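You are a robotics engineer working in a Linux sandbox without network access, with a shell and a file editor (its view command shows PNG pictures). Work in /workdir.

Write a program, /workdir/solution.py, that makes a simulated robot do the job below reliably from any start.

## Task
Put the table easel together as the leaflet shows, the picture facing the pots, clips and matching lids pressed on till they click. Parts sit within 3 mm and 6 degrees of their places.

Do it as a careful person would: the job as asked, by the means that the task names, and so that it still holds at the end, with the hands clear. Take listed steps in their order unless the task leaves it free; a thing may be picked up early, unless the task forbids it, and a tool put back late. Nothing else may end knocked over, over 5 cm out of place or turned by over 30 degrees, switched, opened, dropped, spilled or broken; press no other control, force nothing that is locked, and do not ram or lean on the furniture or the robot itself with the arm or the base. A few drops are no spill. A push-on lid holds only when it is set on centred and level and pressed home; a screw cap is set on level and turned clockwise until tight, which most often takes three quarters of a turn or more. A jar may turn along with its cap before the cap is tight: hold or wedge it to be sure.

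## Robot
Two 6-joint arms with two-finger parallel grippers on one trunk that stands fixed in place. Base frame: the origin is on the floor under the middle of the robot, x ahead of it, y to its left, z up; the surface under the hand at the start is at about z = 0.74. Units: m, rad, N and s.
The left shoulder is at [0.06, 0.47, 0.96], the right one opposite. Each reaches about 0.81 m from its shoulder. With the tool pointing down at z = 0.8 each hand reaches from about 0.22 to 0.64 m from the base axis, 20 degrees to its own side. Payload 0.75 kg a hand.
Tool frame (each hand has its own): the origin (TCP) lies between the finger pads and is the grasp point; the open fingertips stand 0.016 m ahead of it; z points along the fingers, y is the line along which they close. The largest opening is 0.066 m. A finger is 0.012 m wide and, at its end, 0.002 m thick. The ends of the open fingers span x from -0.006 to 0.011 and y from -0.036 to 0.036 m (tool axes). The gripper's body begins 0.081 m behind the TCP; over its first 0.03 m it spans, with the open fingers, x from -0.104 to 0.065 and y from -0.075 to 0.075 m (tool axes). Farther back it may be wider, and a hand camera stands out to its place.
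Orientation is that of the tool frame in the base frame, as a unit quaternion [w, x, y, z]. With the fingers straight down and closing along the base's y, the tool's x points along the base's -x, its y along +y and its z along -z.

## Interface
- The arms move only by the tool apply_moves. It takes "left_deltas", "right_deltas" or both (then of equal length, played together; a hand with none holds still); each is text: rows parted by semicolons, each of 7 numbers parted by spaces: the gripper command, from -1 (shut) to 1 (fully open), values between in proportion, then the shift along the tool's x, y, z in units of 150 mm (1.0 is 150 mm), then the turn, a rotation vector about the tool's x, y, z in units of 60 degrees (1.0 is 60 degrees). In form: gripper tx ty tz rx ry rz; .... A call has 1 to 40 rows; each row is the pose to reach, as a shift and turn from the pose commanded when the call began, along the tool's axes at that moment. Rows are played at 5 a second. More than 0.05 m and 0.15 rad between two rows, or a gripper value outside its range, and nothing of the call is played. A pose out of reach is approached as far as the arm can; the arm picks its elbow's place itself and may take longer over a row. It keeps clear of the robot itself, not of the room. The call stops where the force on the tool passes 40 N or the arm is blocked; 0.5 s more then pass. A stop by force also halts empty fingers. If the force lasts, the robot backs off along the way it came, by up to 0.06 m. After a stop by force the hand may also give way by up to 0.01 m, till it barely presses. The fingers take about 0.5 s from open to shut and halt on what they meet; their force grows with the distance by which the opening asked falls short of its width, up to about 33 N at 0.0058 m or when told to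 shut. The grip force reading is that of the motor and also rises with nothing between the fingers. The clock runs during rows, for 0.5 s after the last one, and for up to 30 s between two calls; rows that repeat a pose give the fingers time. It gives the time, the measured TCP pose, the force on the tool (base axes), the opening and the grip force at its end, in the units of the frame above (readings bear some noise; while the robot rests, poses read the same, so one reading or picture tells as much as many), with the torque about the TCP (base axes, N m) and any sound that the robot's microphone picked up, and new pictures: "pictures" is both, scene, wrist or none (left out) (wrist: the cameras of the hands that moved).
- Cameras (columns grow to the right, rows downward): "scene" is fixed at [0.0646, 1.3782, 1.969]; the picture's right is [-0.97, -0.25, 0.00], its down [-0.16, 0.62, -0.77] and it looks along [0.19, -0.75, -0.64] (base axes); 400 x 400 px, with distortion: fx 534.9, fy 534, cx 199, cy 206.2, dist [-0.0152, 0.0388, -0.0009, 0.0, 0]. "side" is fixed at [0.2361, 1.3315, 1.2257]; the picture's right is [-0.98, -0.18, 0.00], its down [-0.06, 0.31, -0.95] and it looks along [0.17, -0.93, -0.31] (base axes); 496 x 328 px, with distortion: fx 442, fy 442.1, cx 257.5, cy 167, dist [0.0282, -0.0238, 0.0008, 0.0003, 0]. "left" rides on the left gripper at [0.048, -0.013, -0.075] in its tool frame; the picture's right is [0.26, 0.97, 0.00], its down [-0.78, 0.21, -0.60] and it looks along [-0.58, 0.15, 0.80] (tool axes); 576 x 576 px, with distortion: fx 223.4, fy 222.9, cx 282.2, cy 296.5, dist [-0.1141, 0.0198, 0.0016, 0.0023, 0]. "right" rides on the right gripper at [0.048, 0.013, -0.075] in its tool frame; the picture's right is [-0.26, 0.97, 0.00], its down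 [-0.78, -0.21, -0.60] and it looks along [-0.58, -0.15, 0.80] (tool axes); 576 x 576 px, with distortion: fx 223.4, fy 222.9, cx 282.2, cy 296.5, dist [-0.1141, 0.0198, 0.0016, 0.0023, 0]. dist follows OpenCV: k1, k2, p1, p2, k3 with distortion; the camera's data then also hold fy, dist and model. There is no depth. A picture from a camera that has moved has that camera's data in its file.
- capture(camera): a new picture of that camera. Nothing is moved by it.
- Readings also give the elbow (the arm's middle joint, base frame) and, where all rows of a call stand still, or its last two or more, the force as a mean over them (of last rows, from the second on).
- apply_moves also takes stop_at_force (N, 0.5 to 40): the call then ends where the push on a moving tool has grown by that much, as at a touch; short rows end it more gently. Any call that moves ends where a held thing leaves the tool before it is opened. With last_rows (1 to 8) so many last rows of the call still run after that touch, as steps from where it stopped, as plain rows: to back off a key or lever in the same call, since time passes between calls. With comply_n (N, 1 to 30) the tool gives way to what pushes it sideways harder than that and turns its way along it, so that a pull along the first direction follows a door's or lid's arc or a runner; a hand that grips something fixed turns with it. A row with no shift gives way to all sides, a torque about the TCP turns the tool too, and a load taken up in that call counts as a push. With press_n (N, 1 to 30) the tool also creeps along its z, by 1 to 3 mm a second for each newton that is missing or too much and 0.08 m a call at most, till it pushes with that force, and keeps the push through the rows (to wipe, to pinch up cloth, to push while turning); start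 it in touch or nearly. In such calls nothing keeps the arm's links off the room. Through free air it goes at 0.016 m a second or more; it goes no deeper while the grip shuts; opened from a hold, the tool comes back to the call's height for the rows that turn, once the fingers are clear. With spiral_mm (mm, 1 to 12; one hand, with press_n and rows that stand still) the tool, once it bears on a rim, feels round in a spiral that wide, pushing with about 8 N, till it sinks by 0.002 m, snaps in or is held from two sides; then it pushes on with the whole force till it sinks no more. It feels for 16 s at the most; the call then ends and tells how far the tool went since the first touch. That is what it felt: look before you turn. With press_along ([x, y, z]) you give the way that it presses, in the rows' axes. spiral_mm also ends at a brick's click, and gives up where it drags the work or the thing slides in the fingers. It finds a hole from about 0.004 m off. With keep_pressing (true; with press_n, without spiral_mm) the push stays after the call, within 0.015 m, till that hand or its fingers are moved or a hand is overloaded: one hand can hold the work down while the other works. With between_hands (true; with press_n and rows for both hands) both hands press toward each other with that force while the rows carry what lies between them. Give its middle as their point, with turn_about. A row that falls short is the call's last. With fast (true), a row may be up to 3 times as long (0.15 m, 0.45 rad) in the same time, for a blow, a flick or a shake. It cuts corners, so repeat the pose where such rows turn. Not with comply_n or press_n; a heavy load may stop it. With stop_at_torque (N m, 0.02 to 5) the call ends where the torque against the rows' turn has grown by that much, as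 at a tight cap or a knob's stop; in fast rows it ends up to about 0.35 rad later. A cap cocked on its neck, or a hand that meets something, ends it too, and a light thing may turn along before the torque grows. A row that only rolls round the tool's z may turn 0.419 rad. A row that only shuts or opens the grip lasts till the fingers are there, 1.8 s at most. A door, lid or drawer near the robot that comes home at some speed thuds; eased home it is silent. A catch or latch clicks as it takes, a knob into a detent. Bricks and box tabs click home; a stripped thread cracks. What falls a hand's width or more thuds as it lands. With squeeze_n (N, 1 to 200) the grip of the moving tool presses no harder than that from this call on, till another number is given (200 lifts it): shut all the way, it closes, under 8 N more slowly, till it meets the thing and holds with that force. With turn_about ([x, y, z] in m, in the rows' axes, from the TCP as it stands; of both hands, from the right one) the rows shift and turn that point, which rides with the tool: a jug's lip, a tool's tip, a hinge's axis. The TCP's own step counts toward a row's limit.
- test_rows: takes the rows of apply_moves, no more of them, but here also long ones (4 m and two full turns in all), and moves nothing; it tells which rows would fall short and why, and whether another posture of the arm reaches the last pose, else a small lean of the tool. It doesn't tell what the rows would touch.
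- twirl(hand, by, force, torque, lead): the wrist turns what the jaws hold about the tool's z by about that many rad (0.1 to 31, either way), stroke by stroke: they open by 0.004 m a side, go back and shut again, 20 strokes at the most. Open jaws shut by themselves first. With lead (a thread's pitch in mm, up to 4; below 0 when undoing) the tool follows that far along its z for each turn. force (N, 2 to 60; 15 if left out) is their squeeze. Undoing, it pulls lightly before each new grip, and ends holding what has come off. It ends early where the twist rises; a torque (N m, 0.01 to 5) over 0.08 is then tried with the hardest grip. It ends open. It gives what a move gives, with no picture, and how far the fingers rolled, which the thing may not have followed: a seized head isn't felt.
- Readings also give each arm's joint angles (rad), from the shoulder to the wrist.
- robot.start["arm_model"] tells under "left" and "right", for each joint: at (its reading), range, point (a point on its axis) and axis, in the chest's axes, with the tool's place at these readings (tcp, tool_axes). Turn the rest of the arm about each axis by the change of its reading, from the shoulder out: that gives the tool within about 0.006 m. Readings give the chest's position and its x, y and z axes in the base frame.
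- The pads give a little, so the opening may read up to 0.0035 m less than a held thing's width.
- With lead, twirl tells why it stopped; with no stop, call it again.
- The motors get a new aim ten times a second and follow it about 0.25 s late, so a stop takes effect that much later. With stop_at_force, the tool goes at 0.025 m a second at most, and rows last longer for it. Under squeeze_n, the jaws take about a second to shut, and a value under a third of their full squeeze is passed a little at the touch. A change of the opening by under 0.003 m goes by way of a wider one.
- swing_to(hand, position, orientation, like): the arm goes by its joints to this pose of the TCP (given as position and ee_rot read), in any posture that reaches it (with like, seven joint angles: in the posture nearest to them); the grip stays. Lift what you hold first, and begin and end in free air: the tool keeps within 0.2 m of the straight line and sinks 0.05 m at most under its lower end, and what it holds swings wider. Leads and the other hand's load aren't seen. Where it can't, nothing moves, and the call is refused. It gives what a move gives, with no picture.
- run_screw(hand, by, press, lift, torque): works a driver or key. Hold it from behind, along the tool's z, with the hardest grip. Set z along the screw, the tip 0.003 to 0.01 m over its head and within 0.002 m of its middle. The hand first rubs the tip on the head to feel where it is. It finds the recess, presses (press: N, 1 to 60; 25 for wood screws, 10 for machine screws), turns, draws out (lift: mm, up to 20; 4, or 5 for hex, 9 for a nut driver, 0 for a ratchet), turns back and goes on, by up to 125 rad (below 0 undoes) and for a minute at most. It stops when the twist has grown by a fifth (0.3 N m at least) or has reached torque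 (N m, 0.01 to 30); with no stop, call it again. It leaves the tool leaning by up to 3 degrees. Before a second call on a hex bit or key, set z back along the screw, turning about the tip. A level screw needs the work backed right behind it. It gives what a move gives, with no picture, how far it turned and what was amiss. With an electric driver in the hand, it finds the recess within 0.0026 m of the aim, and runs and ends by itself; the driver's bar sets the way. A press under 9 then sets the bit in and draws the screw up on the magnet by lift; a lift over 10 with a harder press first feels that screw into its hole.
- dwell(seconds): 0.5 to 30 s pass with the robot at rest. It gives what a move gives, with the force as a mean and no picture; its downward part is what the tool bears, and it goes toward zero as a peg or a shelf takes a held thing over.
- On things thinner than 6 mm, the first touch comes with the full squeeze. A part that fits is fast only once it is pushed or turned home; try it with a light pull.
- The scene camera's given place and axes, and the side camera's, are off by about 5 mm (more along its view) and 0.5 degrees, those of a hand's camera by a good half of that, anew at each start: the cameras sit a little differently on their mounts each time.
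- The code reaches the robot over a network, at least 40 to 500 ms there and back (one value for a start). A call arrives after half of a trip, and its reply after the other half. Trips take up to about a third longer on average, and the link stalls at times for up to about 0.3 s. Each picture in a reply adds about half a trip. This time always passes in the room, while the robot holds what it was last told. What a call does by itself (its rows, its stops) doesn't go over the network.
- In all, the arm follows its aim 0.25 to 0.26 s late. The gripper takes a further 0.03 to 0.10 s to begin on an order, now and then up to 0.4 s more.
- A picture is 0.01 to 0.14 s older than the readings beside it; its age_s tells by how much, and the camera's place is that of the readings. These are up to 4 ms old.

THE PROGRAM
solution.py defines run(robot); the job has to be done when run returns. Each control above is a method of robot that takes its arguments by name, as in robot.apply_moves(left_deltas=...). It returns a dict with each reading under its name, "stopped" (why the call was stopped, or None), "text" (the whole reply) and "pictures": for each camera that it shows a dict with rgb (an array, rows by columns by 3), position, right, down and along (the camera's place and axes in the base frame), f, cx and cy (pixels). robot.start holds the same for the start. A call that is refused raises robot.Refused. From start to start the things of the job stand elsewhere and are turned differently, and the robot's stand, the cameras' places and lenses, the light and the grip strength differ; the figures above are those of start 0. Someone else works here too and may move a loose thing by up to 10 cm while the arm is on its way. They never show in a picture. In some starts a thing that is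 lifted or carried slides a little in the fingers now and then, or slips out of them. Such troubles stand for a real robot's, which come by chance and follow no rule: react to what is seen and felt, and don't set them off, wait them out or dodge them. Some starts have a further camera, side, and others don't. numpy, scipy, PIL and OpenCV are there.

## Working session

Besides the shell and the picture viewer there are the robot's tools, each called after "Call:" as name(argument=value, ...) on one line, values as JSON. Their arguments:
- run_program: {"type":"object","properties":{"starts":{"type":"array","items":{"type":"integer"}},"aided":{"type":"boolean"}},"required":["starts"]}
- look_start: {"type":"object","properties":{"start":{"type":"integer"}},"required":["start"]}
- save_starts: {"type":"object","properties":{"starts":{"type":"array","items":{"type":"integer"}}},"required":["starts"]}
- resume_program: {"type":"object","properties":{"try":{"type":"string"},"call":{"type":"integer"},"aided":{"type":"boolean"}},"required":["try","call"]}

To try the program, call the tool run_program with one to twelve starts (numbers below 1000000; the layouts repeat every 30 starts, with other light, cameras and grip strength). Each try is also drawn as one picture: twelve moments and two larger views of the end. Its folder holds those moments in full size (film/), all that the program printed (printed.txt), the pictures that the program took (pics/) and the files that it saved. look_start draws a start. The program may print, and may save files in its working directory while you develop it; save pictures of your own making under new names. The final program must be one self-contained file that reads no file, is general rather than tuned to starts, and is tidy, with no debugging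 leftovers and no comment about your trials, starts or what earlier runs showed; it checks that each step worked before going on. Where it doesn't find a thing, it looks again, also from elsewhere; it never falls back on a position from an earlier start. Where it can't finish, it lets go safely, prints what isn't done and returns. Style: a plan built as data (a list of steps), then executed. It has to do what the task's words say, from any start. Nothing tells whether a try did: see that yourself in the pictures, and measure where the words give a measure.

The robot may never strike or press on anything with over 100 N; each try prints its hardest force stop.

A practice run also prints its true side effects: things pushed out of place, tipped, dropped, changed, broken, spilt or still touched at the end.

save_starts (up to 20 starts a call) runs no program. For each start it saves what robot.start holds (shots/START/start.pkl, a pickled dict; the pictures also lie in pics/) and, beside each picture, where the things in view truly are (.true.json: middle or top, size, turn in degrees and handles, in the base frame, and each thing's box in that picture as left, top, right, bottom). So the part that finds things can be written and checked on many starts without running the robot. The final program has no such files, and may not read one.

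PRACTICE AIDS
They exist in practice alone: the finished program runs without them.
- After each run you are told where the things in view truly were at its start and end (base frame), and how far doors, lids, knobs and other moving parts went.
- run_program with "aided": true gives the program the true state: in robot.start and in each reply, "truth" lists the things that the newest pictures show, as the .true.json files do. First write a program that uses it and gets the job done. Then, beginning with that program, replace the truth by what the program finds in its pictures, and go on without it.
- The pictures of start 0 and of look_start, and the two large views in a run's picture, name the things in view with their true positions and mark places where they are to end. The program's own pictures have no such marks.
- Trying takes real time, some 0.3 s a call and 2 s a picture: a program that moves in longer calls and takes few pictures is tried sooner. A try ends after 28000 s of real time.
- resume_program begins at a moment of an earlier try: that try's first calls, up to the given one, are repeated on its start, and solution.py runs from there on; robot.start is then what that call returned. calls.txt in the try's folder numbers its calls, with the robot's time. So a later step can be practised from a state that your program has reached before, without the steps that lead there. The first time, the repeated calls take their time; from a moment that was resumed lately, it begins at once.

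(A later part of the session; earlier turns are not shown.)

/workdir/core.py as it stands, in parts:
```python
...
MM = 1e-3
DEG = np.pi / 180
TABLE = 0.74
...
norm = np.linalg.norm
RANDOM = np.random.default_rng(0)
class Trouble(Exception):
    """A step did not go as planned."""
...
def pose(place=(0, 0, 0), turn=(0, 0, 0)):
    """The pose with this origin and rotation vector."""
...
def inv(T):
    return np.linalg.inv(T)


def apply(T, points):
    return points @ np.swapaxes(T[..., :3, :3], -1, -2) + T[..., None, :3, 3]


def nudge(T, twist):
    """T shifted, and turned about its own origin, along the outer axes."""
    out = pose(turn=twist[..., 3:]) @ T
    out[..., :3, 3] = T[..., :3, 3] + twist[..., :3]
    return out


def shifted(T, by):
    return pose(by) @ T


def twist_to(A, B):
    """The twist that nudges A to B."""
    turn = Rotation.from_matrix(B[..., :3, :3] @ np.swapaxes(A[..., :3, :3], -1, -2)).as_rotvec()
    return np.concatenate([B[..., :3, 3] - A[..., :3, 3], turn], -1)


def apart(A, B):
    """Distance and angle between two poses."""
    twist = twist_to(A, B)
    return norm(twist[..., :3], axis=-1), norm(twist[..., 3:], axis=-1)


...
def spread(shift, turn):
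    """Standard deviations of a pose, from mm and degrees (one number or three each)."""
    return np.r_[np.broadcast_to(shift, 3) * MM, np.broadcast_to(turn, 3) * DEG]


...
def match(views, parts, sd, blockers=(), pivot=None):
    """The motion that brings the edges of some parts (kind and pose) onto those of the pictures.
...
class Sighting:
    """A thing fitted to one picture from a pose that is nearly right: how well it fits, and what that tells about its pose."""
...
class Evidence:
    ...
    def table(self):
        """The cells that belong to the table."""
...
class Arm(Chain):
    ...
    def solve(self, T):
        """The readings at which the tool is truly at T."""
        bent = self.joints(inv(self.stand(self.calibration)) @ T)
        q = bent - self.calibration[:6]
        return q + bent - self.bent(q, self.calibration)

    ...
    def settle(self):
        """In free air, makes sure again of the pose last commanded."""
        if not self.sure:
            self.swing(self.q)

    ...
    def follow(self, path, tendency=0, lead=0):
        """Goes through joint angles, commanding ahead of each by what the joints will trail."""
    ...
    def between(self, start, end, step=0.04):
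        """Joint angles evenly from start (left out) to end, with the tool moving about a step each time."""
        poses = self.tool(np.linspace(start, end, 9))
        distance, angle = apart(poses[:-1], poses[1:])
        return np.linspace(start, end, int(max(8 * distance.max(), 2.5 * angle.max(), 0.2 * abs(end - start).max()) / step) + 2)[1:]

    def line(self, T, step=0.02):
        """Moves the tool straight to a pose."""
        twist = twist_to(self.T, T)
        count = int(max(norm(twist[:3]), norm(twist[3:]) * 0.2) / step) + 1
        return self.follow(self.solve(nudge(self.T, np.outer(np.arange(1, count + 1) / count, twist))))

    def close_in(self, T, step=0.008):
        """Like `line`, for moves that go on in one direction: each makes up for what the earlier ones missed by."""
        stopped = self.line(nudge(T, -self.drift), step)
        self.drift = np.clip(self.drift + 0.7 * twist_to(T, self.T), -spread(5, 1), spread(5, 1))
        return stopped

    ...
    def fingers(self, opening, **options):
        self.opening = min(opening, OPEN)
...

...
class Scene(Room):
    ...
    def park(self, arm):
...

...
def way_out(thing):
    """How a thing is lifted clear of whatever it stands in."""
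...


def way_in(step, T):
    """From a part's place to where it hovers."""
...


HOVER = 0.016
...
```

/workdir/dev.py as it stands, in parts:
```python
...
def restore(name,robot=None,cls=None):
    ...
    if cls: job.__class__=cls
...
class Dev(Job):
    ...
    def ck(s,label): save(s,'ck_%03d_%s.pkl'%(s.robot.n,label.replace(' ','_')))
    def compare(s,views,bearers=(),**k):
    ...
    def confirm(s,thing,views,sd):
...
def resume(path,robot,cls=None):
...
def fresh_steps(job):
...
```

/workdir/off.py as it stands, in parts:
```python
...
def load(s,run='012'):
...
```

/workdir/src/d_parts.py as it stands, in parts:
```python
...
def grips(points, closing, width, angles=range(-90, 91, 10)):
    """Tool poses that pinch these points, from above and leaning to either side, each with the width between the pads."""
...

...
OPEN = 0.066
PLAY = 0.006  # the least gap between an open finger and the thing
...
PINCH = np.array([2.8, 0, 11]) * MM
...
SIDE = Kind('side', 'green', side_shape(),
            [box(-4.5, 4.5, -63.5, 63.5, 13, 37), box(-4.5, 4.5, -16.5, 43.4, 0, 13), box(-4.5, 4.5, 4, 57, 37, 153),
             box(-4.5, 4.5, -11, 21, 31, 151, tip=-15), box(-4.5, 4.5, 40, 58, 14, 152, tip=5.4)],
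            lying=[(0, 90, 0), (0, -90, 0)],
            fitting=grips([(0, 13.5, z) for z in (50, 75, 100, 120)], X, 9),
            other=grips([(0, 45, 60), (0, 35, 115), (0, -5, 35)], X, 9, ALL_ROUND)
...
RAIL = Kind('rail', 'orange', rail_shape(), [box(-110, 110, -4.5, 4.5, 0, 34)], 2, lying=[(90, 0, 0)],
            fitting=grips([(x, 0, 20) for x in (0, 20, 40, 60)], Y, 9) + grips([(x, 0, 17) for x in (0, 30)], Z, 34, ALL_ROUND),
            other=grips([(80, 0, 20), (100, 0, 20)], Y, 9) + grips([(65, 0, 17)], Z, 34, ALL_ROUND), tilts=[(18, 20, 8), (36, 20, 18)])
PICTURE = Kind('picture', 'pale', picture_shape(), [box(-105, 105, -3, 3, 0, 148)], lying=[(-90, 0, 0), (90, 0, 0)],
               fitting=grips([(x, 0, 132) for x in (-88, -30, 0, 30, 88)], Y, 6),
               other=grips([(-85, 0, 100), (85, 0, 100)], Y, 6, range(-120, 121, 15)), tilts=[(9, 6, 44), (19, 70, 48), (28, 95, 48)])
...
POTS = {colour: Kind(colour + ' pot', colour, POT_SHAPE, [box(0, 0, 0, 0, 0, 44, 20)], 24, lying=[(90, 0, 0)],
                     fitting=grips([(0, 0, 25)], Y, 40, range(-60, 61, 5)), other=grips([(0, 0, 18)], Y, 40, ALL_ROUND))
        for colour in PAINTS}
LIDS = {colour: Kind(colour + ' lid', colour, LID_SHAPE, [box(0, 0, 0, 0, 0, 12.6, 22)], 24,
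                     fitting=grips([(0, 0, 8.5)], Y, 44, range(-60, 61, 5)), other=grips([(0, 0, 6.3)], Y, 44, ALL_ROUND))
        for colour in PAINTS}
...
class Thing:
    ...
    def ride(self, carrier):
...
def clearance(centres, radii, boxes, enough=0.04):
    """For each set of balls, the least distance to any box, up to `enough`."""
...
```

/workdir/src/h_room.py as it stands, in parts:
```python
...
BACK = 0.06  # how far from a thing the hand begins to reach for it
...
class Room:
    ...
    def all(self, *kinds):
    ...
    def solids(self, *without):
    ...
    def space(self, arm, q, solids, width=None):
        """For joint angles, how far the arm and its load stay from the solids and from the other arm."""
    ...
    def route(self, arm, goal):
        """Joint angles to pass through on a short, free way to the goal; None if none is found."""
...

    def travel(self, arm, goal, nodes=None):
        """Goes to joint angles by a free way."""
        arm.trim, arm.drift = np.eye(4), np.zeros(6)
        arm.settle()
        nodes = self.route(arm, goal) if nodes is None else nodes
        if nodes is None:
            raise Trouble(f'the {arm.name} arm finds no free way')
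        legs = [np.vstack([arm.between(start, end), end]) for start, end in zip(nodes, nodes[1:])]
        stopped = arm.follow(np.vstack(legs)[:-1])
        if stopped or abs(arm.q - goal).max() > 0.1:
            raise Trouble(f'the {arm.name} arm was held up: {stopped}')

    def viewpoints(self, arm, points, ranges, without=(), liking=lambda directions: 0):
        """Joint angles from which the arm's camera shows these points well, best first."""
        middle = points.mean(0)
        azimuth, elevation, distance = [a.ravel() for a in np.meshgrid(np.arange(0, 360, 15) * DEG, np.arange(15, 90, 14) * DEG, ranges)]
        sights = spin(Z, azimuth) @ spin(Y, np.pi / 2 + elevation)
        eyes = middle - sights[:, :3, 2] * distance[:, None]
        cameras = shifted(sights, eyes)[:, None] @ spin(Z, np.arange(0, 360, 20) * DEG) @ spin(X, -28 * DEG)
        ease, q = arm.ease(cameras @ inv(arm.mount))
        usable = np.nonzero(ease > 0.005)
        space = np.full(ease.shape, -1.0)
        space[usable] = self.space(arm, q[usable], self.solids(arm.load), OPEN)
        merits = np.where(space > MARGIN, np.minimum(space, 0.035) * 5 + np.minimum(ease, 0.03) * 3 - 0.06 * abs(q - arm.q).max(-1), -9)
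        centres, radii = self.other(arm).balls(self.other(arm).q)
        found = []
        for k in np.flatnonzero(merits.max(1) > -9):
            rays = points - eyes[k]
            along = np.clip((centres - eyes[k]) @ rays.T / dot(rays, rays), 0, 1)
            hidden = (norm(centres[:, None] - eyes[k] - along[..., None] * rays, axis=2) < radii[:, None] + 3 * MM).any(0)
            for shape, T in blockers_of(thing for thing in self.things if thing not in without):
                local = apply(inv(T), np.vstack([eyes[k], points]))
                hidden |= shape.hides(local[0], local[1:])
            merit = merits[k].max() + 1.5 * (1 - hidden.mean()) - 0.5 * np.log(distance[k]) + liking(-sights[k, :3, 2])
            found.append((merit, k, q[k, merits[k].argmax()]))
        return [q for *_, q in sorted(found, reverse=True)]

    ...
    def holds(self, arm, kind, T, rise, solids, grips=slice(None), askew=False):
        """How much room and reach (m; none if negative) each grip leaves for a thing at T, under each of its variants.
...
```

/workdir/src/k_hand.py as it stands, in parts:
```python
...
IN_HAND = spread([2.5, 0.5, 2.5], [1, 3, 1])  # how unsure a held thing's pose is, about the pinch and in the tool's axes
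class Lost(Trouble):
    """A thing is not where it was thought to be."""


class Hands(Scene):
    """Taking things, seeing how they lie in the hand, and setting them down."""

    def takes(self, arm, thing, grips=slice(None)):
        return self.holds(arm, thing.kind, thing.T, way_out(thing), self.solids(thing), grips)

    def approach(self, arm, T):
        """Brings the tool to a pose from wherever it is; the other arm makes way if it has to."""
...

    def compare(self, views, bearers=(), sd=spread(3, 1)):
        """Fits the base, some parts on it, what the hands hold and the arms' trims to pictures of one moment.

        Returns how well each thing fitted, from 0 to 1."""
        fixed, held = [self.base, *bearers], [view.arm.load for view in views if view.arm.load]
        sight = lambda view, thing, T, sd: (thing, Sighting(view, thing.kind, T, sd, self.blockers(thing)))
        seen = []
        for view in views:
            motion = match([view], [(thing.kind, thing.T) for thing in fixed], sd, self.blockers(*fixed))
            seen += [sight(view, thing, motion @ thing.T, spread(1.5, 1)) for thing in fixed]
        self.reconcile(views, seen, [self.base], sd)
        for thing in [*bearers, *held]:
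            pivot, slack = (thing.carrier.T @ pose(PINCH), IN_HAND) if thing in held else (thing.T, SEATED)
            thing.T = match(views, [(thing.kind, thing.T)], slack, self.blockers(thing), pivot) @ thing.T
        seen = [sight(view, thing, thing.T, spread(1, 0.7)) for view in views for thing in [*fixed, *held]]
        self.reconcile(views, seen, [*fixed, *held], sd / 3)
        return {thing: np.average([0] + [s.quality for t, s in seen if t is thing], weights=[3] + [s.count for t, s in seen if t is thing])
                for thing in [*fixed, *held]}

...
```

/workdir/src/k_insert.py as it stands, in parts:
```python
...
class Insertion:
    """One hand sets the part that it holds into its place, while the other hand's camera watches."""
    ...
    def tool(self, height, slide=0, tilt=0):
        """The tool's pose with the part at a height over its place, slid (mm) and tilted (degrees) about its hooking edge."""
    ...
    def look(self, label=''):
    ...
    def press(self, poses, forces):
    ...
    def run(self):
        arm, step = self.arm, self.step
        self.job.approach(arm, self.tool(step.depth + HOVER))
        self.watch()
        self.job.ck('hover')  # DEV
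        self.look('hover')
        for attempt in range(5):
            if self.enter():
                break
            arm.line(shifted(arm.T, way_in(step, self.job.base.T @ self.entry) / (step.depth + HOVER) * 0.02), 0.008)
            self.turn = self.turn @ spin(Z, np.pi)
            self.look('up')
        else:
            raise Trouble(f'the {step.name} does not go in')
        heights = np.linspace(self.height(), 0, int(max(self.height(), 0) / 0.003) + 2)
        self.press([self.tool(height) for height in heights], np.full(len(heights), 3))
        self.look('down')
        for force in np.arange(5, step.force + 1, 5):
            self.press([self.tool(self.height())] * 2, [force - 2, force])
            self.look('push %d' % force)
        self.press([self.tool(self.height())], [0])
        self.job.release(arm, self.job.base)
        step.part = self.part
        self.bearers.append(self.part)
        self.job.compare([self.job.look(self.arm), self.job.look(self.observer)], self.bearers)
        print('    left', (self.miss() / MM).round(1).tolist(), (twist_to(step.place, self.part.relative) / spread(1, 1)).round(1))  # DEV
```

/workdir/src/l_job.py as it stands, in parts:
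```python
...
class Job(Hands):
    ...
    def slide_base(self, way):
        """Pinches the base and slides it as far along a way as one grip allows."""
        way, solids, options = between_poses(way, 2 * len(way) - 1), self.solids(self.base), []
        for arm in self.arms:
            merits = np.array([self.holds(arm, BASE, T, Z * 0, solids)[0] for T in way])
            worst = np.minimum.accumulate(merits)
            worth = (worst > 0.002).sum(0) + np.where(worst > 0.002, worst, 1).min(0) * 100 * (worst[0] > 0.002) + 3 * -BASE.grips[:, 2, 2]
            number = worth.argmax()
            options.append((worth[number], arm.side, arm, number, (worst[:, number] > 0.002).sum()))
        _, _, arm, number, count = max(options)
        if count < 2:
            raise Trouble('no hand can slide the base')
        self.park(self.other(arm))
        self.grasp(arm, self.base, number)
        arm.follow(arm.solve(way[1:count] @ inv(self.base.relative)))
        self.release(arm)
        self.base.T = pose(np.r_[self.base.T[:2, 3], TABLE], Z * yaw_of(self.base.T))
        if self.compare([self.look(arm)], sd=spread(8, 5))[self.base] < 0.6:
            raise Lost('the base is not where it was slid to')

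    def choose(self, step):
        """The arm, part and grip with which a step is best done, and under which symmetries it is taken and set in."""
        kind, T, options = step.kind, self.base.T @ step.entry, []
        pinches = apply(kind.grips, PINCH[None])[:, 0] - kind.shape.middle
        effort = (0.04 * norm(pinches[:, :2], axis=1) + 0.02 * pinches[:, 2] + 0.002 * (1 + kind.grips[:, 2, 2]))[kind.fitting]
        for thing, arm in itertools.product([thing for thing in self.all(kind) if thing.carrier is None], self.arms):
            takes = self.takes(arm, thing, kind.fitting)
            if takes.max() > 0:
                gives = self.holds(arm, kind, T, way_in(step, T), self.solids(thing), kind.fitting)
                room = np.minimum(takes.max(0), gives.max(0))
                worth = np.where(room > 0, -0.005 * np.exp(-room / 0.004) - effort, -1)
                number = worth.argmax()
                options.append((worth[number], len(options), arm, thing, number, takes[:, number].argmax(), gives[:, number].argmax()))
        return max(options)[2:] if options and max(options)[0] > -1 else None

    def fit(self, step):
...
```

View /workdir/start0/pics/000_scene.png

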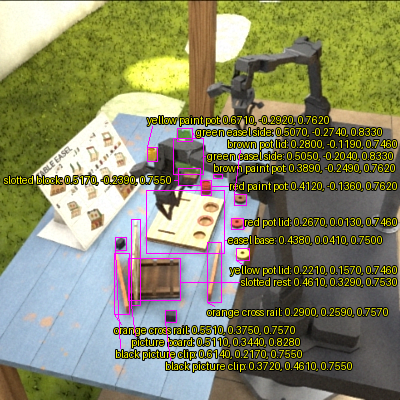

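View /workdir/v/lay.png

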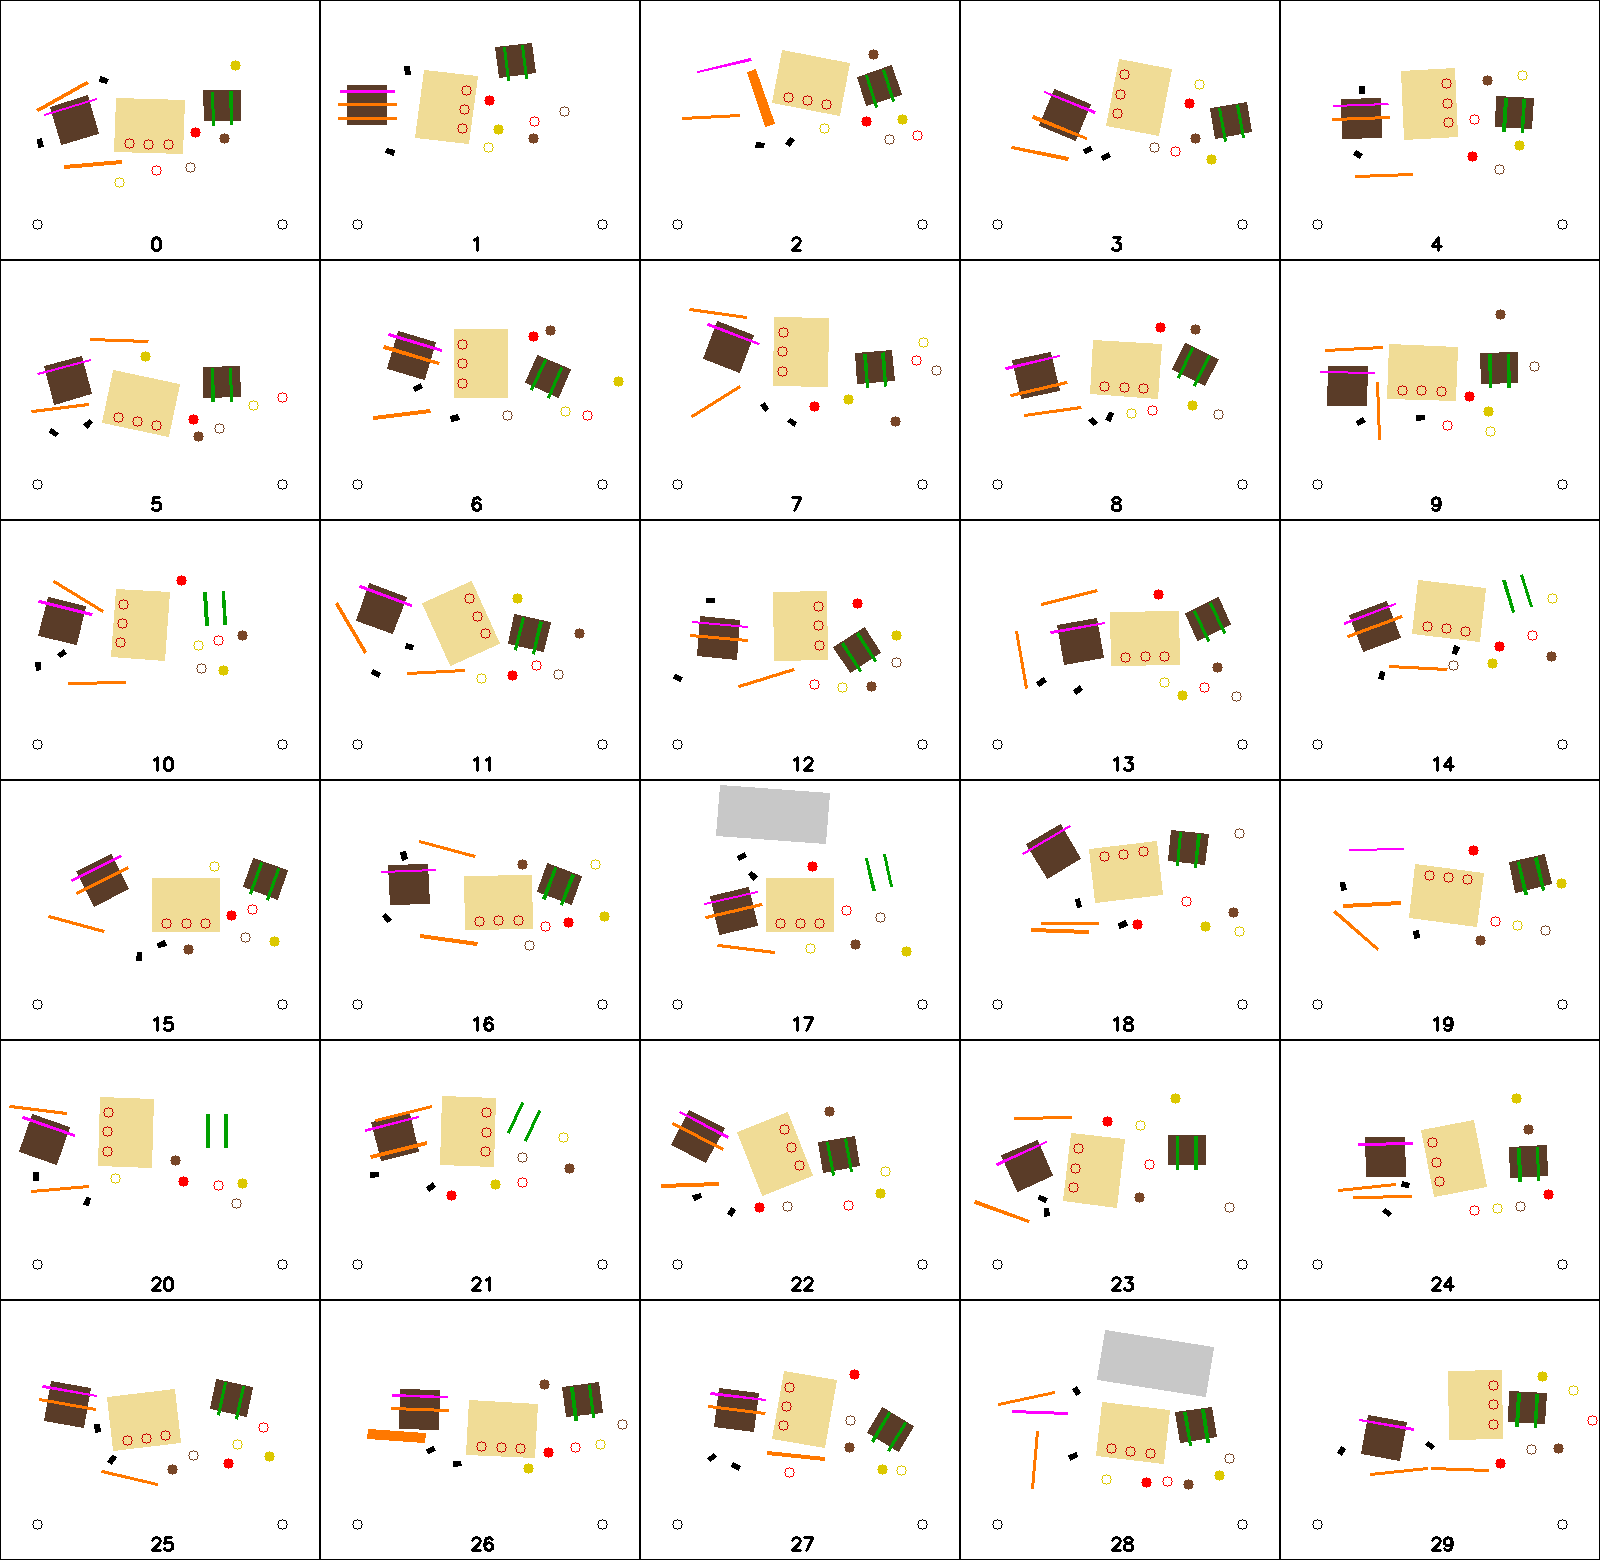

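```bash
cd /workdir && cat runs/023_start0/printed.txt; ls runs/023_start0; tail -30 runs/023_start0/calls.txt | cut -c1-200; cat layouts.py; ls shots | head -50; ls shots/0
```

```text
left side
  #46 confirm side True [  0.2   1.1   0.7 |  0.6  -0.5   0.1]
  #48 confirm side True [ -0.1   0.0  -0.5 | -0.1   0.4   0.0]
    hover [[-3.2, 0.6, 28.0], [-3.2, 0.6, 27.9]] [-0.1  0.2  0. ] [ -8.  -19.3   4.5] [0.87 0.87]
    near [[-7.8, 2.2, 23.6], [-7.9, 2.2, 24.1]] [0.5 5.5 0.2] [ 4.1 11.7 -3.1] [0.91 0.89]
    in [[0.1, 0.2, 0.5], [0.0, 0.2, 0.4]] [-0.1  0.1  0.1] [ -5.8 -18.7   7.5] [0.89 0.88]
    down [[-0.2, 0.8, 0.5], [-0.3, 0.8, 0.4]] [-0.1 -0.3  0.1] [ -6.5 -20.6  10.5] [0.89 0.85]
    push 5 [[-0.4, 0.7, 0.6], [-0.4, 0.7, 0.4]] [-0.1 -0.3  0. ] [-1.6 -2.9  8.5] [0.89 0.82]
    left [[0.0, -0.1, 0.4], [-0.1, -0.1, 0.4]] [ 0.  -0.1  0.4 -0.   0.1  0.2]
right side
  #76 confirm side True [ -0.4   0.8   0.4 |  0.2   0.1  -0.0]
  #78 confirm side True [ -0.2  -0.1  -0.1 | -0.0  -0.0   0.0]
    hover [[-2.2, -0.2, 28.0], [-2.1, -0.2, 28.4]] [ 0.5  0.2 -0.1] [-12.3 -13.8   3. ] [0.88 0.8 ]
    near [[-7.1, 1.8, 20.9], [-7.0, 1.8, 21.1]] [ 0.3  5.4 -0.1] [-11.9 -14.5   4.3] [0.89 0.81]
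    in [[-0.8, 1.7, 13.0], [-0.8, 1.7, 13.1]] [0.1 0.6 0. ] [-12.3 -17.4  10.6] [0.88 0.79]
    up [[-0.7, 0.4, 31.8], [-0.7, 0.4, 31.4]] [-0.4  0.5 -0.1] [ 0.5 -0.5 -9.5] [0.89 0.82]
    near [[3.8, -1.2, 16.5], [3.5, -1.2, 16.5]] [-0.1 -4.8  0.3] [3.7 3.  4.6] [0.88 0.83]
    in [[-0.0, -0.5, 0.1], [-0.2, -0.5, -0.2]] [-0.4 -0.5  0.2] [11.2 14.4 -2.2] [0.89 0.78]
    down [[-0.3, 0.5, -0.0], [-0.3, 0.5, -0.2]] [-0.1 -0.1 -0. ] [-6.1 -8.   9.3] [0.89 0.79]
    push 5 [[-0.2, 0.6, -0.2], [-0.3, 0.6, -0.4]] [-0.3 -0.   0.1] [ 0.9 -0.6  8.5] [0.89 0.79]
    left [[-0.1, 0.4, -0.0], [-0.0, 0.4, -0.5]] [-0.1  0.4 -0.1 -0.5 -0.1 -0.1]
top rail
  #116 confirm rail True [ -2.9  -1.2  -2.6 |  1.5   4.3  -0.2]
  #118 confirm rail True [  0.2  -0.1   0.1 | -0.3  -1.3  -0.2]
    hover [[4.2, 0.6, 42.0], [4.2, 1.2, 38.5]] [-0.3  1.1  0.2] [-13.7  11.4  -2.2] [0.93 0.75 0.89 0.93]
    near [[0.8, -0.3, 26.5], [0.8, 0.3, 26.8]] [-0.1 -0.1  0.2] [ 8.6 -6.7  5.3] [0.93 0.72 0.91 0.91]
    in [[-1.6, -0.5, 10.6], [-1.6, -0.1, 7.7]] [0.2 0.9 0.1] [ 4.2 -4.   6.4] [0.92 0.78 0.9  0.88]
    down [[-0.6, -0.5, -0.0], [-0.6, -0.2, 1.3]] [ 0.2 -0.4  0.1] [ 13.5 -12.   16.2] [0.9  0.75 0.92 0.88]
    push 5 [[-0.0, -0.3, 0.0], [-0.0, -0.0, 1.3]] [-0.  -0.4  0.1] [-15.2  11.4   5.7] [0.9  0.74 0.93 0.9 ]
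    push 10 [[-0.0, 0.1, 0.2], [-0.1, 0.2, 1.1]] [-0.  -0.3  0. ] [ 13.2 -11.4  20.3] [0.91 0.78 0.93 0.88]
    left [[-0.2, 0.0, 0.7], [-0.2, -0.3, 1.6]] [-0.2 -0.1  1.1  0.3 -0.3 -0.1]
lower rail
Traceback (most recent call last):
  File "solution.py", line 7, in run
    print(step.name); j.fit(step); j.ck(step.name)
                      ~~~~~^^^^^^
  File "/workdir/core.py", line 1723, in fit
    arm, thing, number, taken, given = self.choose(step)
    ^^^^^^^^^^^^^^^^^^^^^^^^^^^^^^^^
TypeError: cannot unpack non-iterable NoneType object
calls.txt
ck_054_hover.pkl
ck_074_left_side.pkl
ck_084_hover.pkl
ck_114_right_side.pkl
ck_123_hover.pkl
ck_146_top_rail.pkl
cmp_056.pkl
cmp_060.pkl
cmp_063.pkl
cmp_066.pkl
cmp_069.pkl
cmp_074.pkl
cmp_086.pkl
cmp_090.pkl
cmp_093.pkl
cmp_096.pkl
cmp_100.pkl
cmp_103.pkl
cmp_106.pkl
cmp_109.pkl
cmp_114.pkl
cmp_125.pkl
cmp_129.pkl
cmp_132.pkl
cmp_135.pkl
cmp_138.pkl
cmp_141.pkl
cmp_146.pkl
film
film.png
o_046.jpg
o_048.jpg
o_056.jpg
o_060.jpg
o_063.jpg
o_066.jpg
o_069.jpg
o_074.jpg
o_076.jpg
o_078.jpg
o_086.jpg
o_090.jpg
o_093.jpg
o_096.jpg
o_100.jpg
o_103.jpg
o_106.jpg
o_109.jpg
o_114.jpg
o_116.jpg
o_118.jpg
o_125.jpg
o_129.jpg
o_132.jpg
o_135.jpg
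o_138.jpg
o_141.jpg
o_146.jpg
pics
printed.txt
solution.py
117 246.3 s apply_moves
118 246.8 s capture
119 248.7 s apply_moves
120 250.4 s apply_moves
121 252.1 s apply_moves
122 257.6 s apply_moves
123 263.3 s apply_moves
124 263.8 s capture
125 264.4 s capture
126 266.4 s apply_moves
127 267.6 s apply_moves
128 268.0 s capture
129 268.7 s capture
130 271.5 s apply_moves
131 271.9 s capture
132 272.6 s capture
133 275.2 s apply_moves
134 275.7 s capture
135 276.4 s capture
136 278.5 s apply_moves
137 278.9 s capture
138 279.6 s capture
139 281.6 s apply_moves
140 282.1 s capture
141 282.7 s capture
142 284.6 s apply_moves
143 286.2 s apply_moves
144 288.2 s apply_moves
145 288.6 s capture
146 289.3 s capture
import json,pickle,numpy as np,cv2
def truth(s):
    T={}
    for c in ['scene','side','left','right']:
        try: t=json.load(open(f'shots/{s}/pics/000_{c}.true.json'))['things']
        except: continue
        for x in t: T[(x['name'],tuple(x['centre']))]=x
    return [T[k] for k in sorted(T)]
if __name__=='__main__':
  ims=[]
  col={'easel leaflet':(200,200,200),'easel base':(150,220,240),'green easel side':(0,160,0),'orange cross rail':(0,120,255),'picture board':(255,0,255),'slotted rest':(40,60,90),'slotted block':(40,60,90),'black picture clip':(0,0,0)}
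  for s in range(30):
    im=np.full((260,320,3),255,np.uint8)
    P=lambda x,y:(int(160-y*260),int(240-x*260))
    for x in sorted(truth(s),key=lambda x:-x['size'][0]*x['size'][1]):
        c=x['centre'];a=np.radians(x['yaw']);sx,sy=x['size'][:2]
        if x['tilt']==90 and 'rail' in x['name']: sy=x['size'][2]
        n=x['name']
        cc=col.get(n) or {'yellow':(0,200,220),'red':(0,0,255),'brown':(40,70,120)}[n.split()[0]]
        if 'pot' in n:
            cv2.circle(im,P(*c[:2]),5,cc,-1 if 'lid' not in n else 1); 
            if x['tilt']: print(s,x)
            continue
        pts=[P(c[0]+u*sx/2*np.cos(a)-v*sy/2*np.sin(a),c[1]+u*sx/2*np.sin(a)+v*sy/2*np.cos(a)) for u,v in[(1,1),(1,-1),(-1,-1),(-1,1)]]
        cv2.fillPoly(im,[np.array(pts)],cc)
        if x['tilt']: print(s,x['name'],x['centre'],x['yaw'],x['tilt'])
        if n=='easel base':
            for k in(-1,0,1): cv2.circle(im,P(c[0]+0.07*np.sin(a)+k*.075*np.cos(a),c[1]-0.07*np.cos(a)+k*.075*np.sin(a)),5,(0,0,200),1)
    cv2.circle(im,P(.06,.47),5,(0,0,0));cv2.circle(im,P(.06,-.47),5,(0,0,0))
    cv2.putText(im,str(s),(150,250),0,.6,(0,0,0),2); cv2.rectangle(im,(0,0),(319,259),(0,0,0))
    ims.append(im)
  from mont import mont
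  mont(ims,'v/lay.png',5)
0
1
10
11
12
13
14
15
16
17
18
19
2
20
21
22
23
24
25
26
27
28
29
3
4
5
6
7
8
9
pics
start.pkl
```

```bash
cd /workdir && python3 - <<'EOF'
import re
p='src/k_hand.py'; s=open(p).read()
a=s.index("    def takes(self"); b=s.index("    def compare(self")
s=s[:a]+'''    def approach(self, arm, T, short=0):
        """Brings the tool to a pose, or to so far short of it; the other arm makes way if it has to."""
        arm.trim = np.eye(4)
        goal, other = arm.solve(T), self.other(arm)
        crowded = not other.load and self.space(arm, arm.between(arm.q, goal), []).min() < 0.035
        nodes = None if crowded else self.route(arm, goal)
        if nodes is None and not other.load:
            self.park(other)
        self.travel(arm, goal, nodes, short)

    def grasp(self, arm, thing, number, variant=0):
        """Takes hold of a thing by one of its kind's grips, looking at it on the way."""
        kind = thing.kind
        grip, width = kind.variants[variant] @ kind.grips[number], kind.widths[number]
        arm.opening = min(width + kind.gapes[variant], OPEN)
        self.approach(arm, thing.T @ grip @ pose(-Z * BACK))
        for back, sd in ((BACK / 2, spread(5, 2.5)), (0, spread(2, 1))):
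            planned = thing.T @ grip
            if not self.confirm(thing, [self.look(arm)], sd):
                raise Lost(thing, 'is not in its place')
            if apart(planned, thing.T @ grip)[0] > 0.012:
                raise Trouble(f'the {kind.name} has moved')
            arm.close_in(thing.T @ grip @ pose(-Z * back), 0.012)
        arm.fingers(0)
        if abs(arm.width - width + 0.0015) > 0.003:
            raise Lost(thing, 'is not between the fingers')
        at_pinch = pose(-PINCH) @ inv(arm.T) @ thing.T @ grip @ pose(PINCH)
        thing.carrier, arm.load, arm.grip = arm, thing, number
        between_pads = nudge(np.eye(4), twist_to(np.eye(4), at_pinch) * [1, 0, 1, 0, 1, 0])
        thing.relative = pose(PINCH) @ between_pads @ pose(-PINCH) @ inv(kind.grips[number])

    def check_grip(self, arm):
        thing = arm.load
        if arm.width < thing.kind.widths[arm.grip] - 0.004:
            thing.ride(None)
            arm.load = None
            raise Lost(thing, 'has slipped out')

    def inspect(self, arm):
        """Sees how the held thing lies between the fingers."""
        self.check_grip(arm)
        thing, view, fits = arm.load, self.look(arm), []
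        for slack in (1, 3, 6):
            T = match([view], [(thing.kind, thing.T)], IN_HAND * slack ** np.array([1, 0, 1, 0.4, 1, 0.4]), (), arm.T @ pose(PINCH)) @ thing.T
            fits.append(Sighting(view, thing.kind, T, spread(0.5, 0.5)))
            if fits[-1].quality > 0.75:
                break
        best = max(fits, key=lambda sighting: sighting.quality)
        if best.quality > 0.55:
            thing.T = best.T

    def lift(self, arm, by):
        arm.line(shifted(arm.T, by), 0.012)
        self.check_grip(arm)

    def carry(self, arm, T):
        """Brings the held thing to a pose, allowing for how it has shifted in the hand on the way."""
        self.approach(arm, T @ inv(arm.load.relative), 0.05)
        self.inspect(arm)
        self.approach(arm, T @ inv(arm.load.relative))
        self.check_grip(arm)

    def set_down(self, arm, T):
        """Sets the held thing on the table."""
        thing = arm.load
        self.carry(arm, shifted(T, way_out(thing)))
        arm.close_in(shifted(T, Z * 0.012) @ inv(thing.relative))
        arm.press(shifted(T, np.outer([0.007, 0.003, 0, -0.003], Z)) @ inv(thing.relative), -Z, [0, 0.5, 1, 2])
        self.release(arm)
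        thing.T = T
        if not self.confirm(thing, [self.look(arm)], spread(5, 3)):
            raise Lost(thing, 'is not where it was set down')

    def hand_over(self, arm, T, number):
        """Holds the thing out at a pose, for the other hand to take by a grip."""
        thing = arm.load
        self.carry(arm, T)
        self.grasp(self.other(arm), thing, number)
        self.open_hand(arm)

    def release(self, arm, carrier=None):
        arm.load.ride(carrier)
        self.open_hand(arm)

    def open_hand(self, arm):
        """Opens the fingers and draws the hand back along them."""
        thing, arm.load = arm.load, None
        arm.fingers(thing.kind.widths[arm.grip] + 2 * PLAY)
        arm.line(arm.T @ pose(-Z * BACK), 0.015)

'''+s[b:]
s=s.replace('''    """A thing is not where it was thought to be."""
''','''    """A thing is not where it was thought to be."""

    def __init__(self, thing, how):
        super().__init__(f'the {thing.kind.name} {how}')
        self.thing = thing
''')
open(p,'w').write(s)

p='src/h_room.py'; s=open(p).read()
a=s.index("    def travel(self"); b=s.index("    def viewpoints(self")
s=s[:a]+'''    def travel(self, arm, goal, nodes=None, short=0):
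        """Goes to joint angles by a free way, or until the tool is so far short of them."""
        arm.trim, arm.drift = np.eye(4), np.zeros(6)
        arm.settle()
        nodes = self.route(arm, goal) if nodes is None else nodes
        if nodes is None:
            raise Trouble(f'the {arm.name} arm finds no free way')
        path = np.vstack([np.vstack([arm.between(start, end), end]) for start, end in zip(nodes, nodes[1:])])[:-1]
        path = path[:max(1, (apart(arm.tool(path), arm.tool(goal))[0] >= short).sum())]
        stopped = arm.follow(path)
        if stopped or abs(arm.q - path[-1]).max() > 0.1:
            raise Trouble(f'the {arm.name} arm was held up: {stopped}')

'''+s[b:]
open(p,'w').write(s)

p='src/d_parts.py'; s=open(p).read()
s=s.replace("fitting=grips([(0, 0, 25)], Y, 40, range(-60, 61, 5))","fitting=grips([(0, 0, 25)], Y, 40, range(0, 61, 5))")
s=s.replace("fitting=grips([(0, 0, 8.5)], Y, 44, range(-60, 61, 5))","fitting=grips([(0, 0, 8.5)], Y, 44, range(0, 61, 5))")
open(p,'w').write(s)

open('src/k_relay.py','w').write('''# ---------------------------------------------------------------- choosing arm and grip

OUTLINE = np.array([(3, 5, 10), (2, -20, 24), (0, -52, 36), (0, -97, 52), (0, -150, 42), (50, -93, 28), (-82, -113, 32)]) * MM
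# Balls round the gripper, coarsely: x, z and radius.


@dataclass
class Station:
    """A pose at which a thing is taken or left, with what each hold costs there and under which variant."""
    T: np.ndarray
    costs: np.ndarray
    variants: np.ndarray
    aloft: bool = False


class Relay:
    """Finds the cheapest chain of holds that brings a thing to a goal. A hold is an arm with one of the kind's grips.

    From one hold to the next, the thing is set on the table or handed over in the air."""

    def __init__(self, hands, kind, whim=0):
        self.hands, self.kind = hands, kind
        self.holds = list(itertools.product(hands.arms, range(len(kind.grips))))
        pinches = apply(kind.grips, PINCH[None])[:, 0] - kind.shape.middle
        effort = 12 * norm(pinches[:, :2], axis=1) + 6 * pinches[:, 2] + 0.6 * kind.grips[:, 2, 2]
        self.efforts = 1 + np.tile(effort - effort.min(), 2) + whim * RANDOM.random(len(self.holds))

    def station(self, thing, T, rise, askew=False, aloft=False):
        merits = np.hstack([self.hands.holds(arm, self.kind, T, rise, self.hands.solids(thing), askew=askew) for arm in self.hands.arms])
        tilts = np.arccos(self.kind.variants[:len(merits), 2, 2].clip(-1, 1))
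        costs = np.where(merits > 0, 1.5 * np.exp(-merits.clip(0) / 0.004), np.inf) + 5 * tilts[:, None]
        return Station(T, costs.min(0), costs.argmin(0), aloft)

    def start(self, thing):
        if thing.carrier is None:
            return self.station(thing, thing.T, way_out(thing), askew=True)
        held = np.array([hold == (thing.carrier, thing.carrier.grip) for hold in self.holds])
        return Station(thing.T, np.where(held, 0, np.inf), held * 0)

    def on_table(self, thing, count, shun=()):
        """Stations at free places, drawn by chance."""
        poses = pose(RANDOM.uniform((0.22, -0.55, TABLE), (0.64, 0.55, TABLE), (1500, 3)), np.outer(RANDOM.uniform(0, 2 * np.pi, 1500), Z))
        points = apply(poses, self.kind.skin)
        room = clearance(points, 0, [*self.hands.solids(thing)[1:], *shun], 0.045)
        merits = room - 0.06 * apart(poses, thing.T)[0] + 0.03 * RANDOM.random(len(poses))
        usable = np.flatnonzero((room > 0.015) & self.hands.on_table(points).all(1))
        return [self.station(thing, poses[k], way_out(thing)) for k in usable[np.argsort(-merits[usable])[:count]]]

    def in_air(self, thing, count):
        poses = pose(RANDOM.uniform((0.3, -0.1, 0.95), (0.5, 0.1, 1.15), (count, 3)), Rotation.random(count, RANDOM).as_rotvec())
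        poses = poses @ pose(-self.kind.shape.middle)
        room = clearance(apply(poses, self.kind.skin), 0, self.hands.solids(thing))
        return [self.station(thing, T, Z * 0, aloft=True) for T in poses[room > 0.03]]

    def clash(self, first, second):
        """Which of these holds cannot be had at once: those of one arm, and those whose hands would meet."""
        count = len(self.kind.grips)
        centres = [apply(self.kind.grips[holds % count], np.insert(OUTLINE[:, :2], 1, 0, axis=1)) for holds in (first, second)]
        gaps = norm(centres[0][:, None, :, None] - centres[1][:, None], axis=-1) - OUTLINE[:, 2] - OUTLINE[:, 2:]
        return (gaps.min((2, 3)) < 0.025) | (first[:, None] // count == second // count)

    def chain(self, start, goal, stations):
        """The cost of the best chain, its first hold, and the station to which that leads with the hold that follows."""
        costs, sequels = goal.costs + self.efforts, [(goal, None)] * len(self.holds)
        for _ in range(3):
            remaining = costs.copy()
            for station in stations:
                first, second = np.flatnonzero(station.costs < np.inf), np.flatnonzero(station.costs + remaining < np.inf)
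                if len(second):
                    onward = np.tile((station.costs + remaining)[second], (len(first), 1))
                    if station.aloft:
                        onward = np.where(self.clash(first, second), np.inf, onward + 1)
                    for hold, cost, then in zip(first, (station.costs + self.efforts)[first] + onward.min(1), second[onward.argmin(1)]):
                        if cost < costs[hold]:
                            costs[hold], sequels[hold] = cost, (station, then)
        hold = (start.costs + costs).argmin()
        return (start.costs + costs)[hold], hold, *sequels[hold]

    def plan(self, things, goal):
        """The thing to take, by which arm, grip and variant, the pose to bring it to, and how it goes on from there."""
        starts, stations = [self.start(thing) for thing in things], [[] for _ in things]
        for patience in (1.5, 3, 4.5, 6, 8, np.inf):
            chains = [self.chain(start, goal, own) for start, own in zip(starts, stations)]
            best = np.argmin([cost - 3 * (start.T[2, 2] < 0.5) for start, (cost, *_) in zip(starts, chains)])
            cost, hold, station, then = chains[best]
            if cost < 2 + patience:
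                return Carry(things[best], *self.holds[hold], starts[best].variants[hold], station.T @ self.kind.symmetries[station.variants[hold]],
                             station is goal, self.holds[then][1] if station.aloft else None)
            for thing, start, own in zip(things, starts, stations):
                if start.costs.min() < np.inf:
                    own += self.on_table(thing, 12) if self.kind not in (SIDE, PICTURE) else []
                    own += self.in_air(thing, 20) if self.kind in (SIDE, PICTURE, RAIL) and patience > 2 else []
        raise Trouble(f'no hand can bring the {self.kind.name} there')


@dataclass
class Carry:
    """One leg of a relay."""
    thing: Thing
    arm: Arm
    grip: int
    variant: int
    T: np.ndarray
    last: bool
    other_grip: int  # by which the other hand takes the thing over, if it does
''')

p='src/l_job.py'; s=open(p).read()
a=s.index("    def choose(self")
s=s[:a]+'''    def fit(self, step, whim=0):
        """Brings a part to its place, over as many legs as it takes."""
        for _ in range(5):
            relay, T = Relay(self, step.kind, whim), self.base.T @ step.entry
            things = [arm.load for arm in self.arms if arm.load] or [thing for thing in self.all(step.kind) if thing.carrier is None]
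            goal = relay.station(things[0], T, way_in(step, T))
            goal.costs[~np.tile(step.kind.fitting, 2)] = np.inf
            leg = relay.plan(things, goal)
            entry = inv(self.base.T) @ leg.T
            print('  leg', leg.arm.name, (apply(step.kind.grips[leg.grip], PINCH[None])[0] / MM).round(), 'lean %.0f' % (np.arccos(-step.kind.grips[leg.grip][2, 2]) / DEG), 'variant', leg.variant, leg.T[:3, 3].round(2), leg.last, leg.other_grip)  # DEV
            if not leg.arm.load:
                self.grasp(leg.arm, leg.thing, leg.grip, leg.variant)
                self.lift(leg.arm, way_out(leg.thing))
            if leg.last:
                return Insertion(self, leg.arm, step, entry).run()
            if leg.other_grip is None:
                self.set_down(leg.arm, leg.T)
            else:
                self.hand_over(leg.arm, leg.T, leg.other_grip)
        raise Trouble(f'the {step.name} does not get to its place')
'''
s=s.replace("raise Lost('the base is not where it was slid to')","raise Lost(self.base, 'is not where it was slid to')")
open(p,'w').write(s)
p='src/k_insert.py'; s=open(p).read()
s=s.replace("self.job.approach(arm, self.tool(step.depth + HOVER))","self.job.carry(arm, self.tool(step.depth + HOVER) @ self.part.relative)")
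open(p,'w').write(s)
EOF
python3 build.py && cat > t7.py <<'EOF'
from dev import *
import time,glob
j=restore(glob.glob('runs/023_start0/ck_146*')[0],cls=Job); steps=fresh_steps(j)
for step in steps[3:]:
    t=time.time()
    relay,T=Relay(j,step.kind),j.base.T@step.entry
    things=[t for t in j.all(step.kind) if t.carrier is None]
    goal=relay.station(things[0],T,way_in(step,T)); goal.costs[~np.tile(step.kind.fitting,2)]=np.inf
    try: leg=relay.plan(things,goal)
    except Trouble as e: print(e,goal.costs.min(),[relay.start(t).costs.min() for t in things]); leg=None
    if leg: print(step.name,leg.arm.name,(apply(step.kind.grips[leg.grip], PINCH[None])[0] / MM).round(), 'lean %.0f' % (np.arccos(-step.kind.grips[leg.grip][2, 2]) / DEG), 'variant', leg.variant, leg.T[:3, 3].round(2), leg.last, leg.other_grip,'%.1fs'%(time.time()-t))
    th=leg.thing if leg else things[0]; th.carrier=j.base; th.relative=step.place
EOF
python3 t7.py
```

```text
lower rail left [ 0.  0. 20.] lean 0 variant 4 [0.42 0.06 0.76] True None 0.2s
picture left [  0.   0. 132.] lean 10 variant 0 [0.43 0.07 0.78] True None 0.1s
left clip left [ 0.  0. 20.] lean 0 variant 0 [0.42 0.14 0.91] True None 0.0s
right clip left [ 0.  0. 20.] lean 15 variant 0 [0.59 0.42 0.74] False None 0.2s
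yellow pot right [ 0.  0. 25.] lean 35 variant 14 [0.33 0.09 0.75] True None 0.2s
red pot right [ 0.  0. 25.] lean 10 variant 0 [0.38 0.03 0.75] True None 0.4s
brown pot right [ 0.  0. 25.] lean 5 variant 0 [ 0.43 -0.03  0.75] True None 0.3s
yellow lid left [0. 0. 8.] lean 5 variant 0 [0.33 0.09 0.78] True None 0.3s
red lid left [0. 0. 8.] lean 0 variant 20 [0.38 0.03 0.78] True None 0.4s
brown lid right [0. 0. 8.] lean 5 variant 19 [ 0.43 -0.03  0.78] True None 0.3s
```

```bash
cd /workdir && cat > solution.py <<'EOF'
import sys,time
sys.path.insert(0,'/workdir')
from dev import *
def run(robot):
    j=resume('023_start0/ck_146',robot)
    for step in fresh_steps(j)[3:]:
        print(step.name); j.fit(step); j.ck(step.name)
EOF
```

```text
(no output)
```

Call:
resume_program(try="023_start0", call=146)

```text
start 0: the program crashed; ended at 310 s after 8 calls; force stops 0; side effects: ea rail1 is still touched; picture: runs/024_start0/film.png
truly, at the start (base frame, m): easel base middle [0.438, 0.041, 0.75], turned -92.0 degrees; green easel side middle [0.505, -0.204, 0.833], turned -89.0 degrees; green easel side middle [0.507, -0.274, 0.833], turned -89.0 degrees; orange cross rail middle [0.29, 0.259, 0.757], turned -85.0 degrees; orange cross rail middle [0.551, 0.375, 0.757], turned 119.0 degrees; picture board middle [0.511, 0.344, 0.828], turned -73.0 degrees; yellow paint pot middle [0.671, -0.292, 0.762], turned 22.0 degrees; red paint pot middle [0.412, -0.136, 0.762], turned 108.0 degrees; brown paint pot middle [0.389, -0.249, 0.762], turned -18.0 degrees; black picture clip middle [0.614, 0.217, 0.755], turned -111.0 degrees; black picture clip middle [0.372, 0.461, 0.755], turned -168.0 degrees; yellow pot lid middle [0.221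, 0.157, 0.746], turned -146.0 degrees; red pot lid middle [0.267, 0.013, 0.746], turned 0.0 degrees; brown pot lid middle [0.28, -0.119, 0.746], turned -168.0 degrees; slotted rest middle [0.461, 0.329, 0.753], turned -73.0 degrees; slotted block middle [0.517, -0.239, 0.755], turned -89.0 degrees
truly, at the end (base frame, m): easel base middle [0.439, 0.058, 0.75], turned -53.0 degrees; green easel side middle [0.408, 0.148, 0.823], turned -53.0 degrees; green easel side middle [0.515, 0.003, 0.823], turned -53.0 degrees; orange cross rail middle [0.486, 0.094, 0.895], turned 127.0 degrees; orange cross rail middle [0.552, 0.373, 0.8], turned 119.0 degrees; picture board middle [0.503, 0.342, 0.828], turned -73.0 degrees; yellow paint pot middle [0.671, -0.292, 0.762], turned 22.0 degrees; red paint pot middle [0.412, -0.136, 0.762], turned 108.0 degrees; brown paint pot middle [0.389, -0.249, 0.762], turned -18.0 degrees; black picture clip middle [0.614, 0.217, 0.755], turned -111.0 degrees; black picture clip middle [0.372, 0.461, 0.755], turned -168.0 degrees; yellow pot lid middle [0.221, 0.157, 0.746], turned -146.0 degrees; red pot lid middle [0.267, 0.013, 0.746], turned 0.0 degrees; brown pot lid middle [0.28, -0.119, 0.746], turned -168.0 degrees; slotted rest middle [0.46, 0.329, 0.753], turned -73.0 degrees; easel leaflet middle [0.778, 0.045, 0.873], turned -99.0 degrees
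lower rail
  leg left [ 0.  0. 20.] lean 0 variant 4 [0.42 0.06 0.76] True None
  #148 confirm rail True [ -2.8   3.6  -9.8 |  0.0  -0.1   0.2]
  #150 confirm rail True [  0.1   0.2   0.7 |  0.1  -0.0  -0.0]
Traceback (most recent call last):
  File "solution.py", line 7, in run
    print(step.name); j.fit(step); j.ck(step.name)
                      ~~~~~^^^^^^
  File "/workdir/core.py", line 1877, in fit
    return Insertion(self, leg.arm, step, entry).run()
           ~~~~~~~~~~~~~~~~~~~~~~~~~~~~~~~~~~~~~~~~~^^
  File "/workdir/core.py", line 1698, in run
    self.job.carry(arm, self.tool(step.depth + HOVER) @ self.part.relative)
    ~~~~~~~~~~~~~~^^^^^^^^^^^^^^^^^^^^^^^^^^^^^^^^^^^^^^^^^^^^^^^^^^^^^^^^^
  File "/workdir/core.py", line 1559, in carry
    self.approach(arm, T @ inv(arm.load.relative), 0.05)
    ~~~~~~~~~~~~~^^^^^^^^^^^^^^^^^^^^^^^^^^^^^^^^^^^^^^^
  File "/workdir/core.py", line 1510, in approach
    self.travel(arm, goal, nodes, short)
    ~~~~~~~~~~~^^^^^^^^^^^^^^^^^^^^^^^^^
  File "/workdir/core.py", line 1125, in travel
    raise Trouble(f'the {arm.name} arm finds no free way')
core.Trouble: the left arm finds no free way
```

```bash
cd /workdir && ls runs/024_start0 && cat runs/024_start0/calls.txt | tail -12
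```

```text
calls.txt
film
film.png
o_148.jpg
o_150.jpg
pics
printed.txt
solution.py
143 286.2 s apply_moves
144 288.2 s apply_moves
145 288.6 s capture
146 289.3 s capture
147 296.0 s apply_moves
148 296.4 s capture
149 298.5 s apply_moves
150 299.0 s capture
151 300.9 s apply_moves
152 302.1 s apply_moves
153 303.8 s apply_moves
154 309.6 s apply_moves
```

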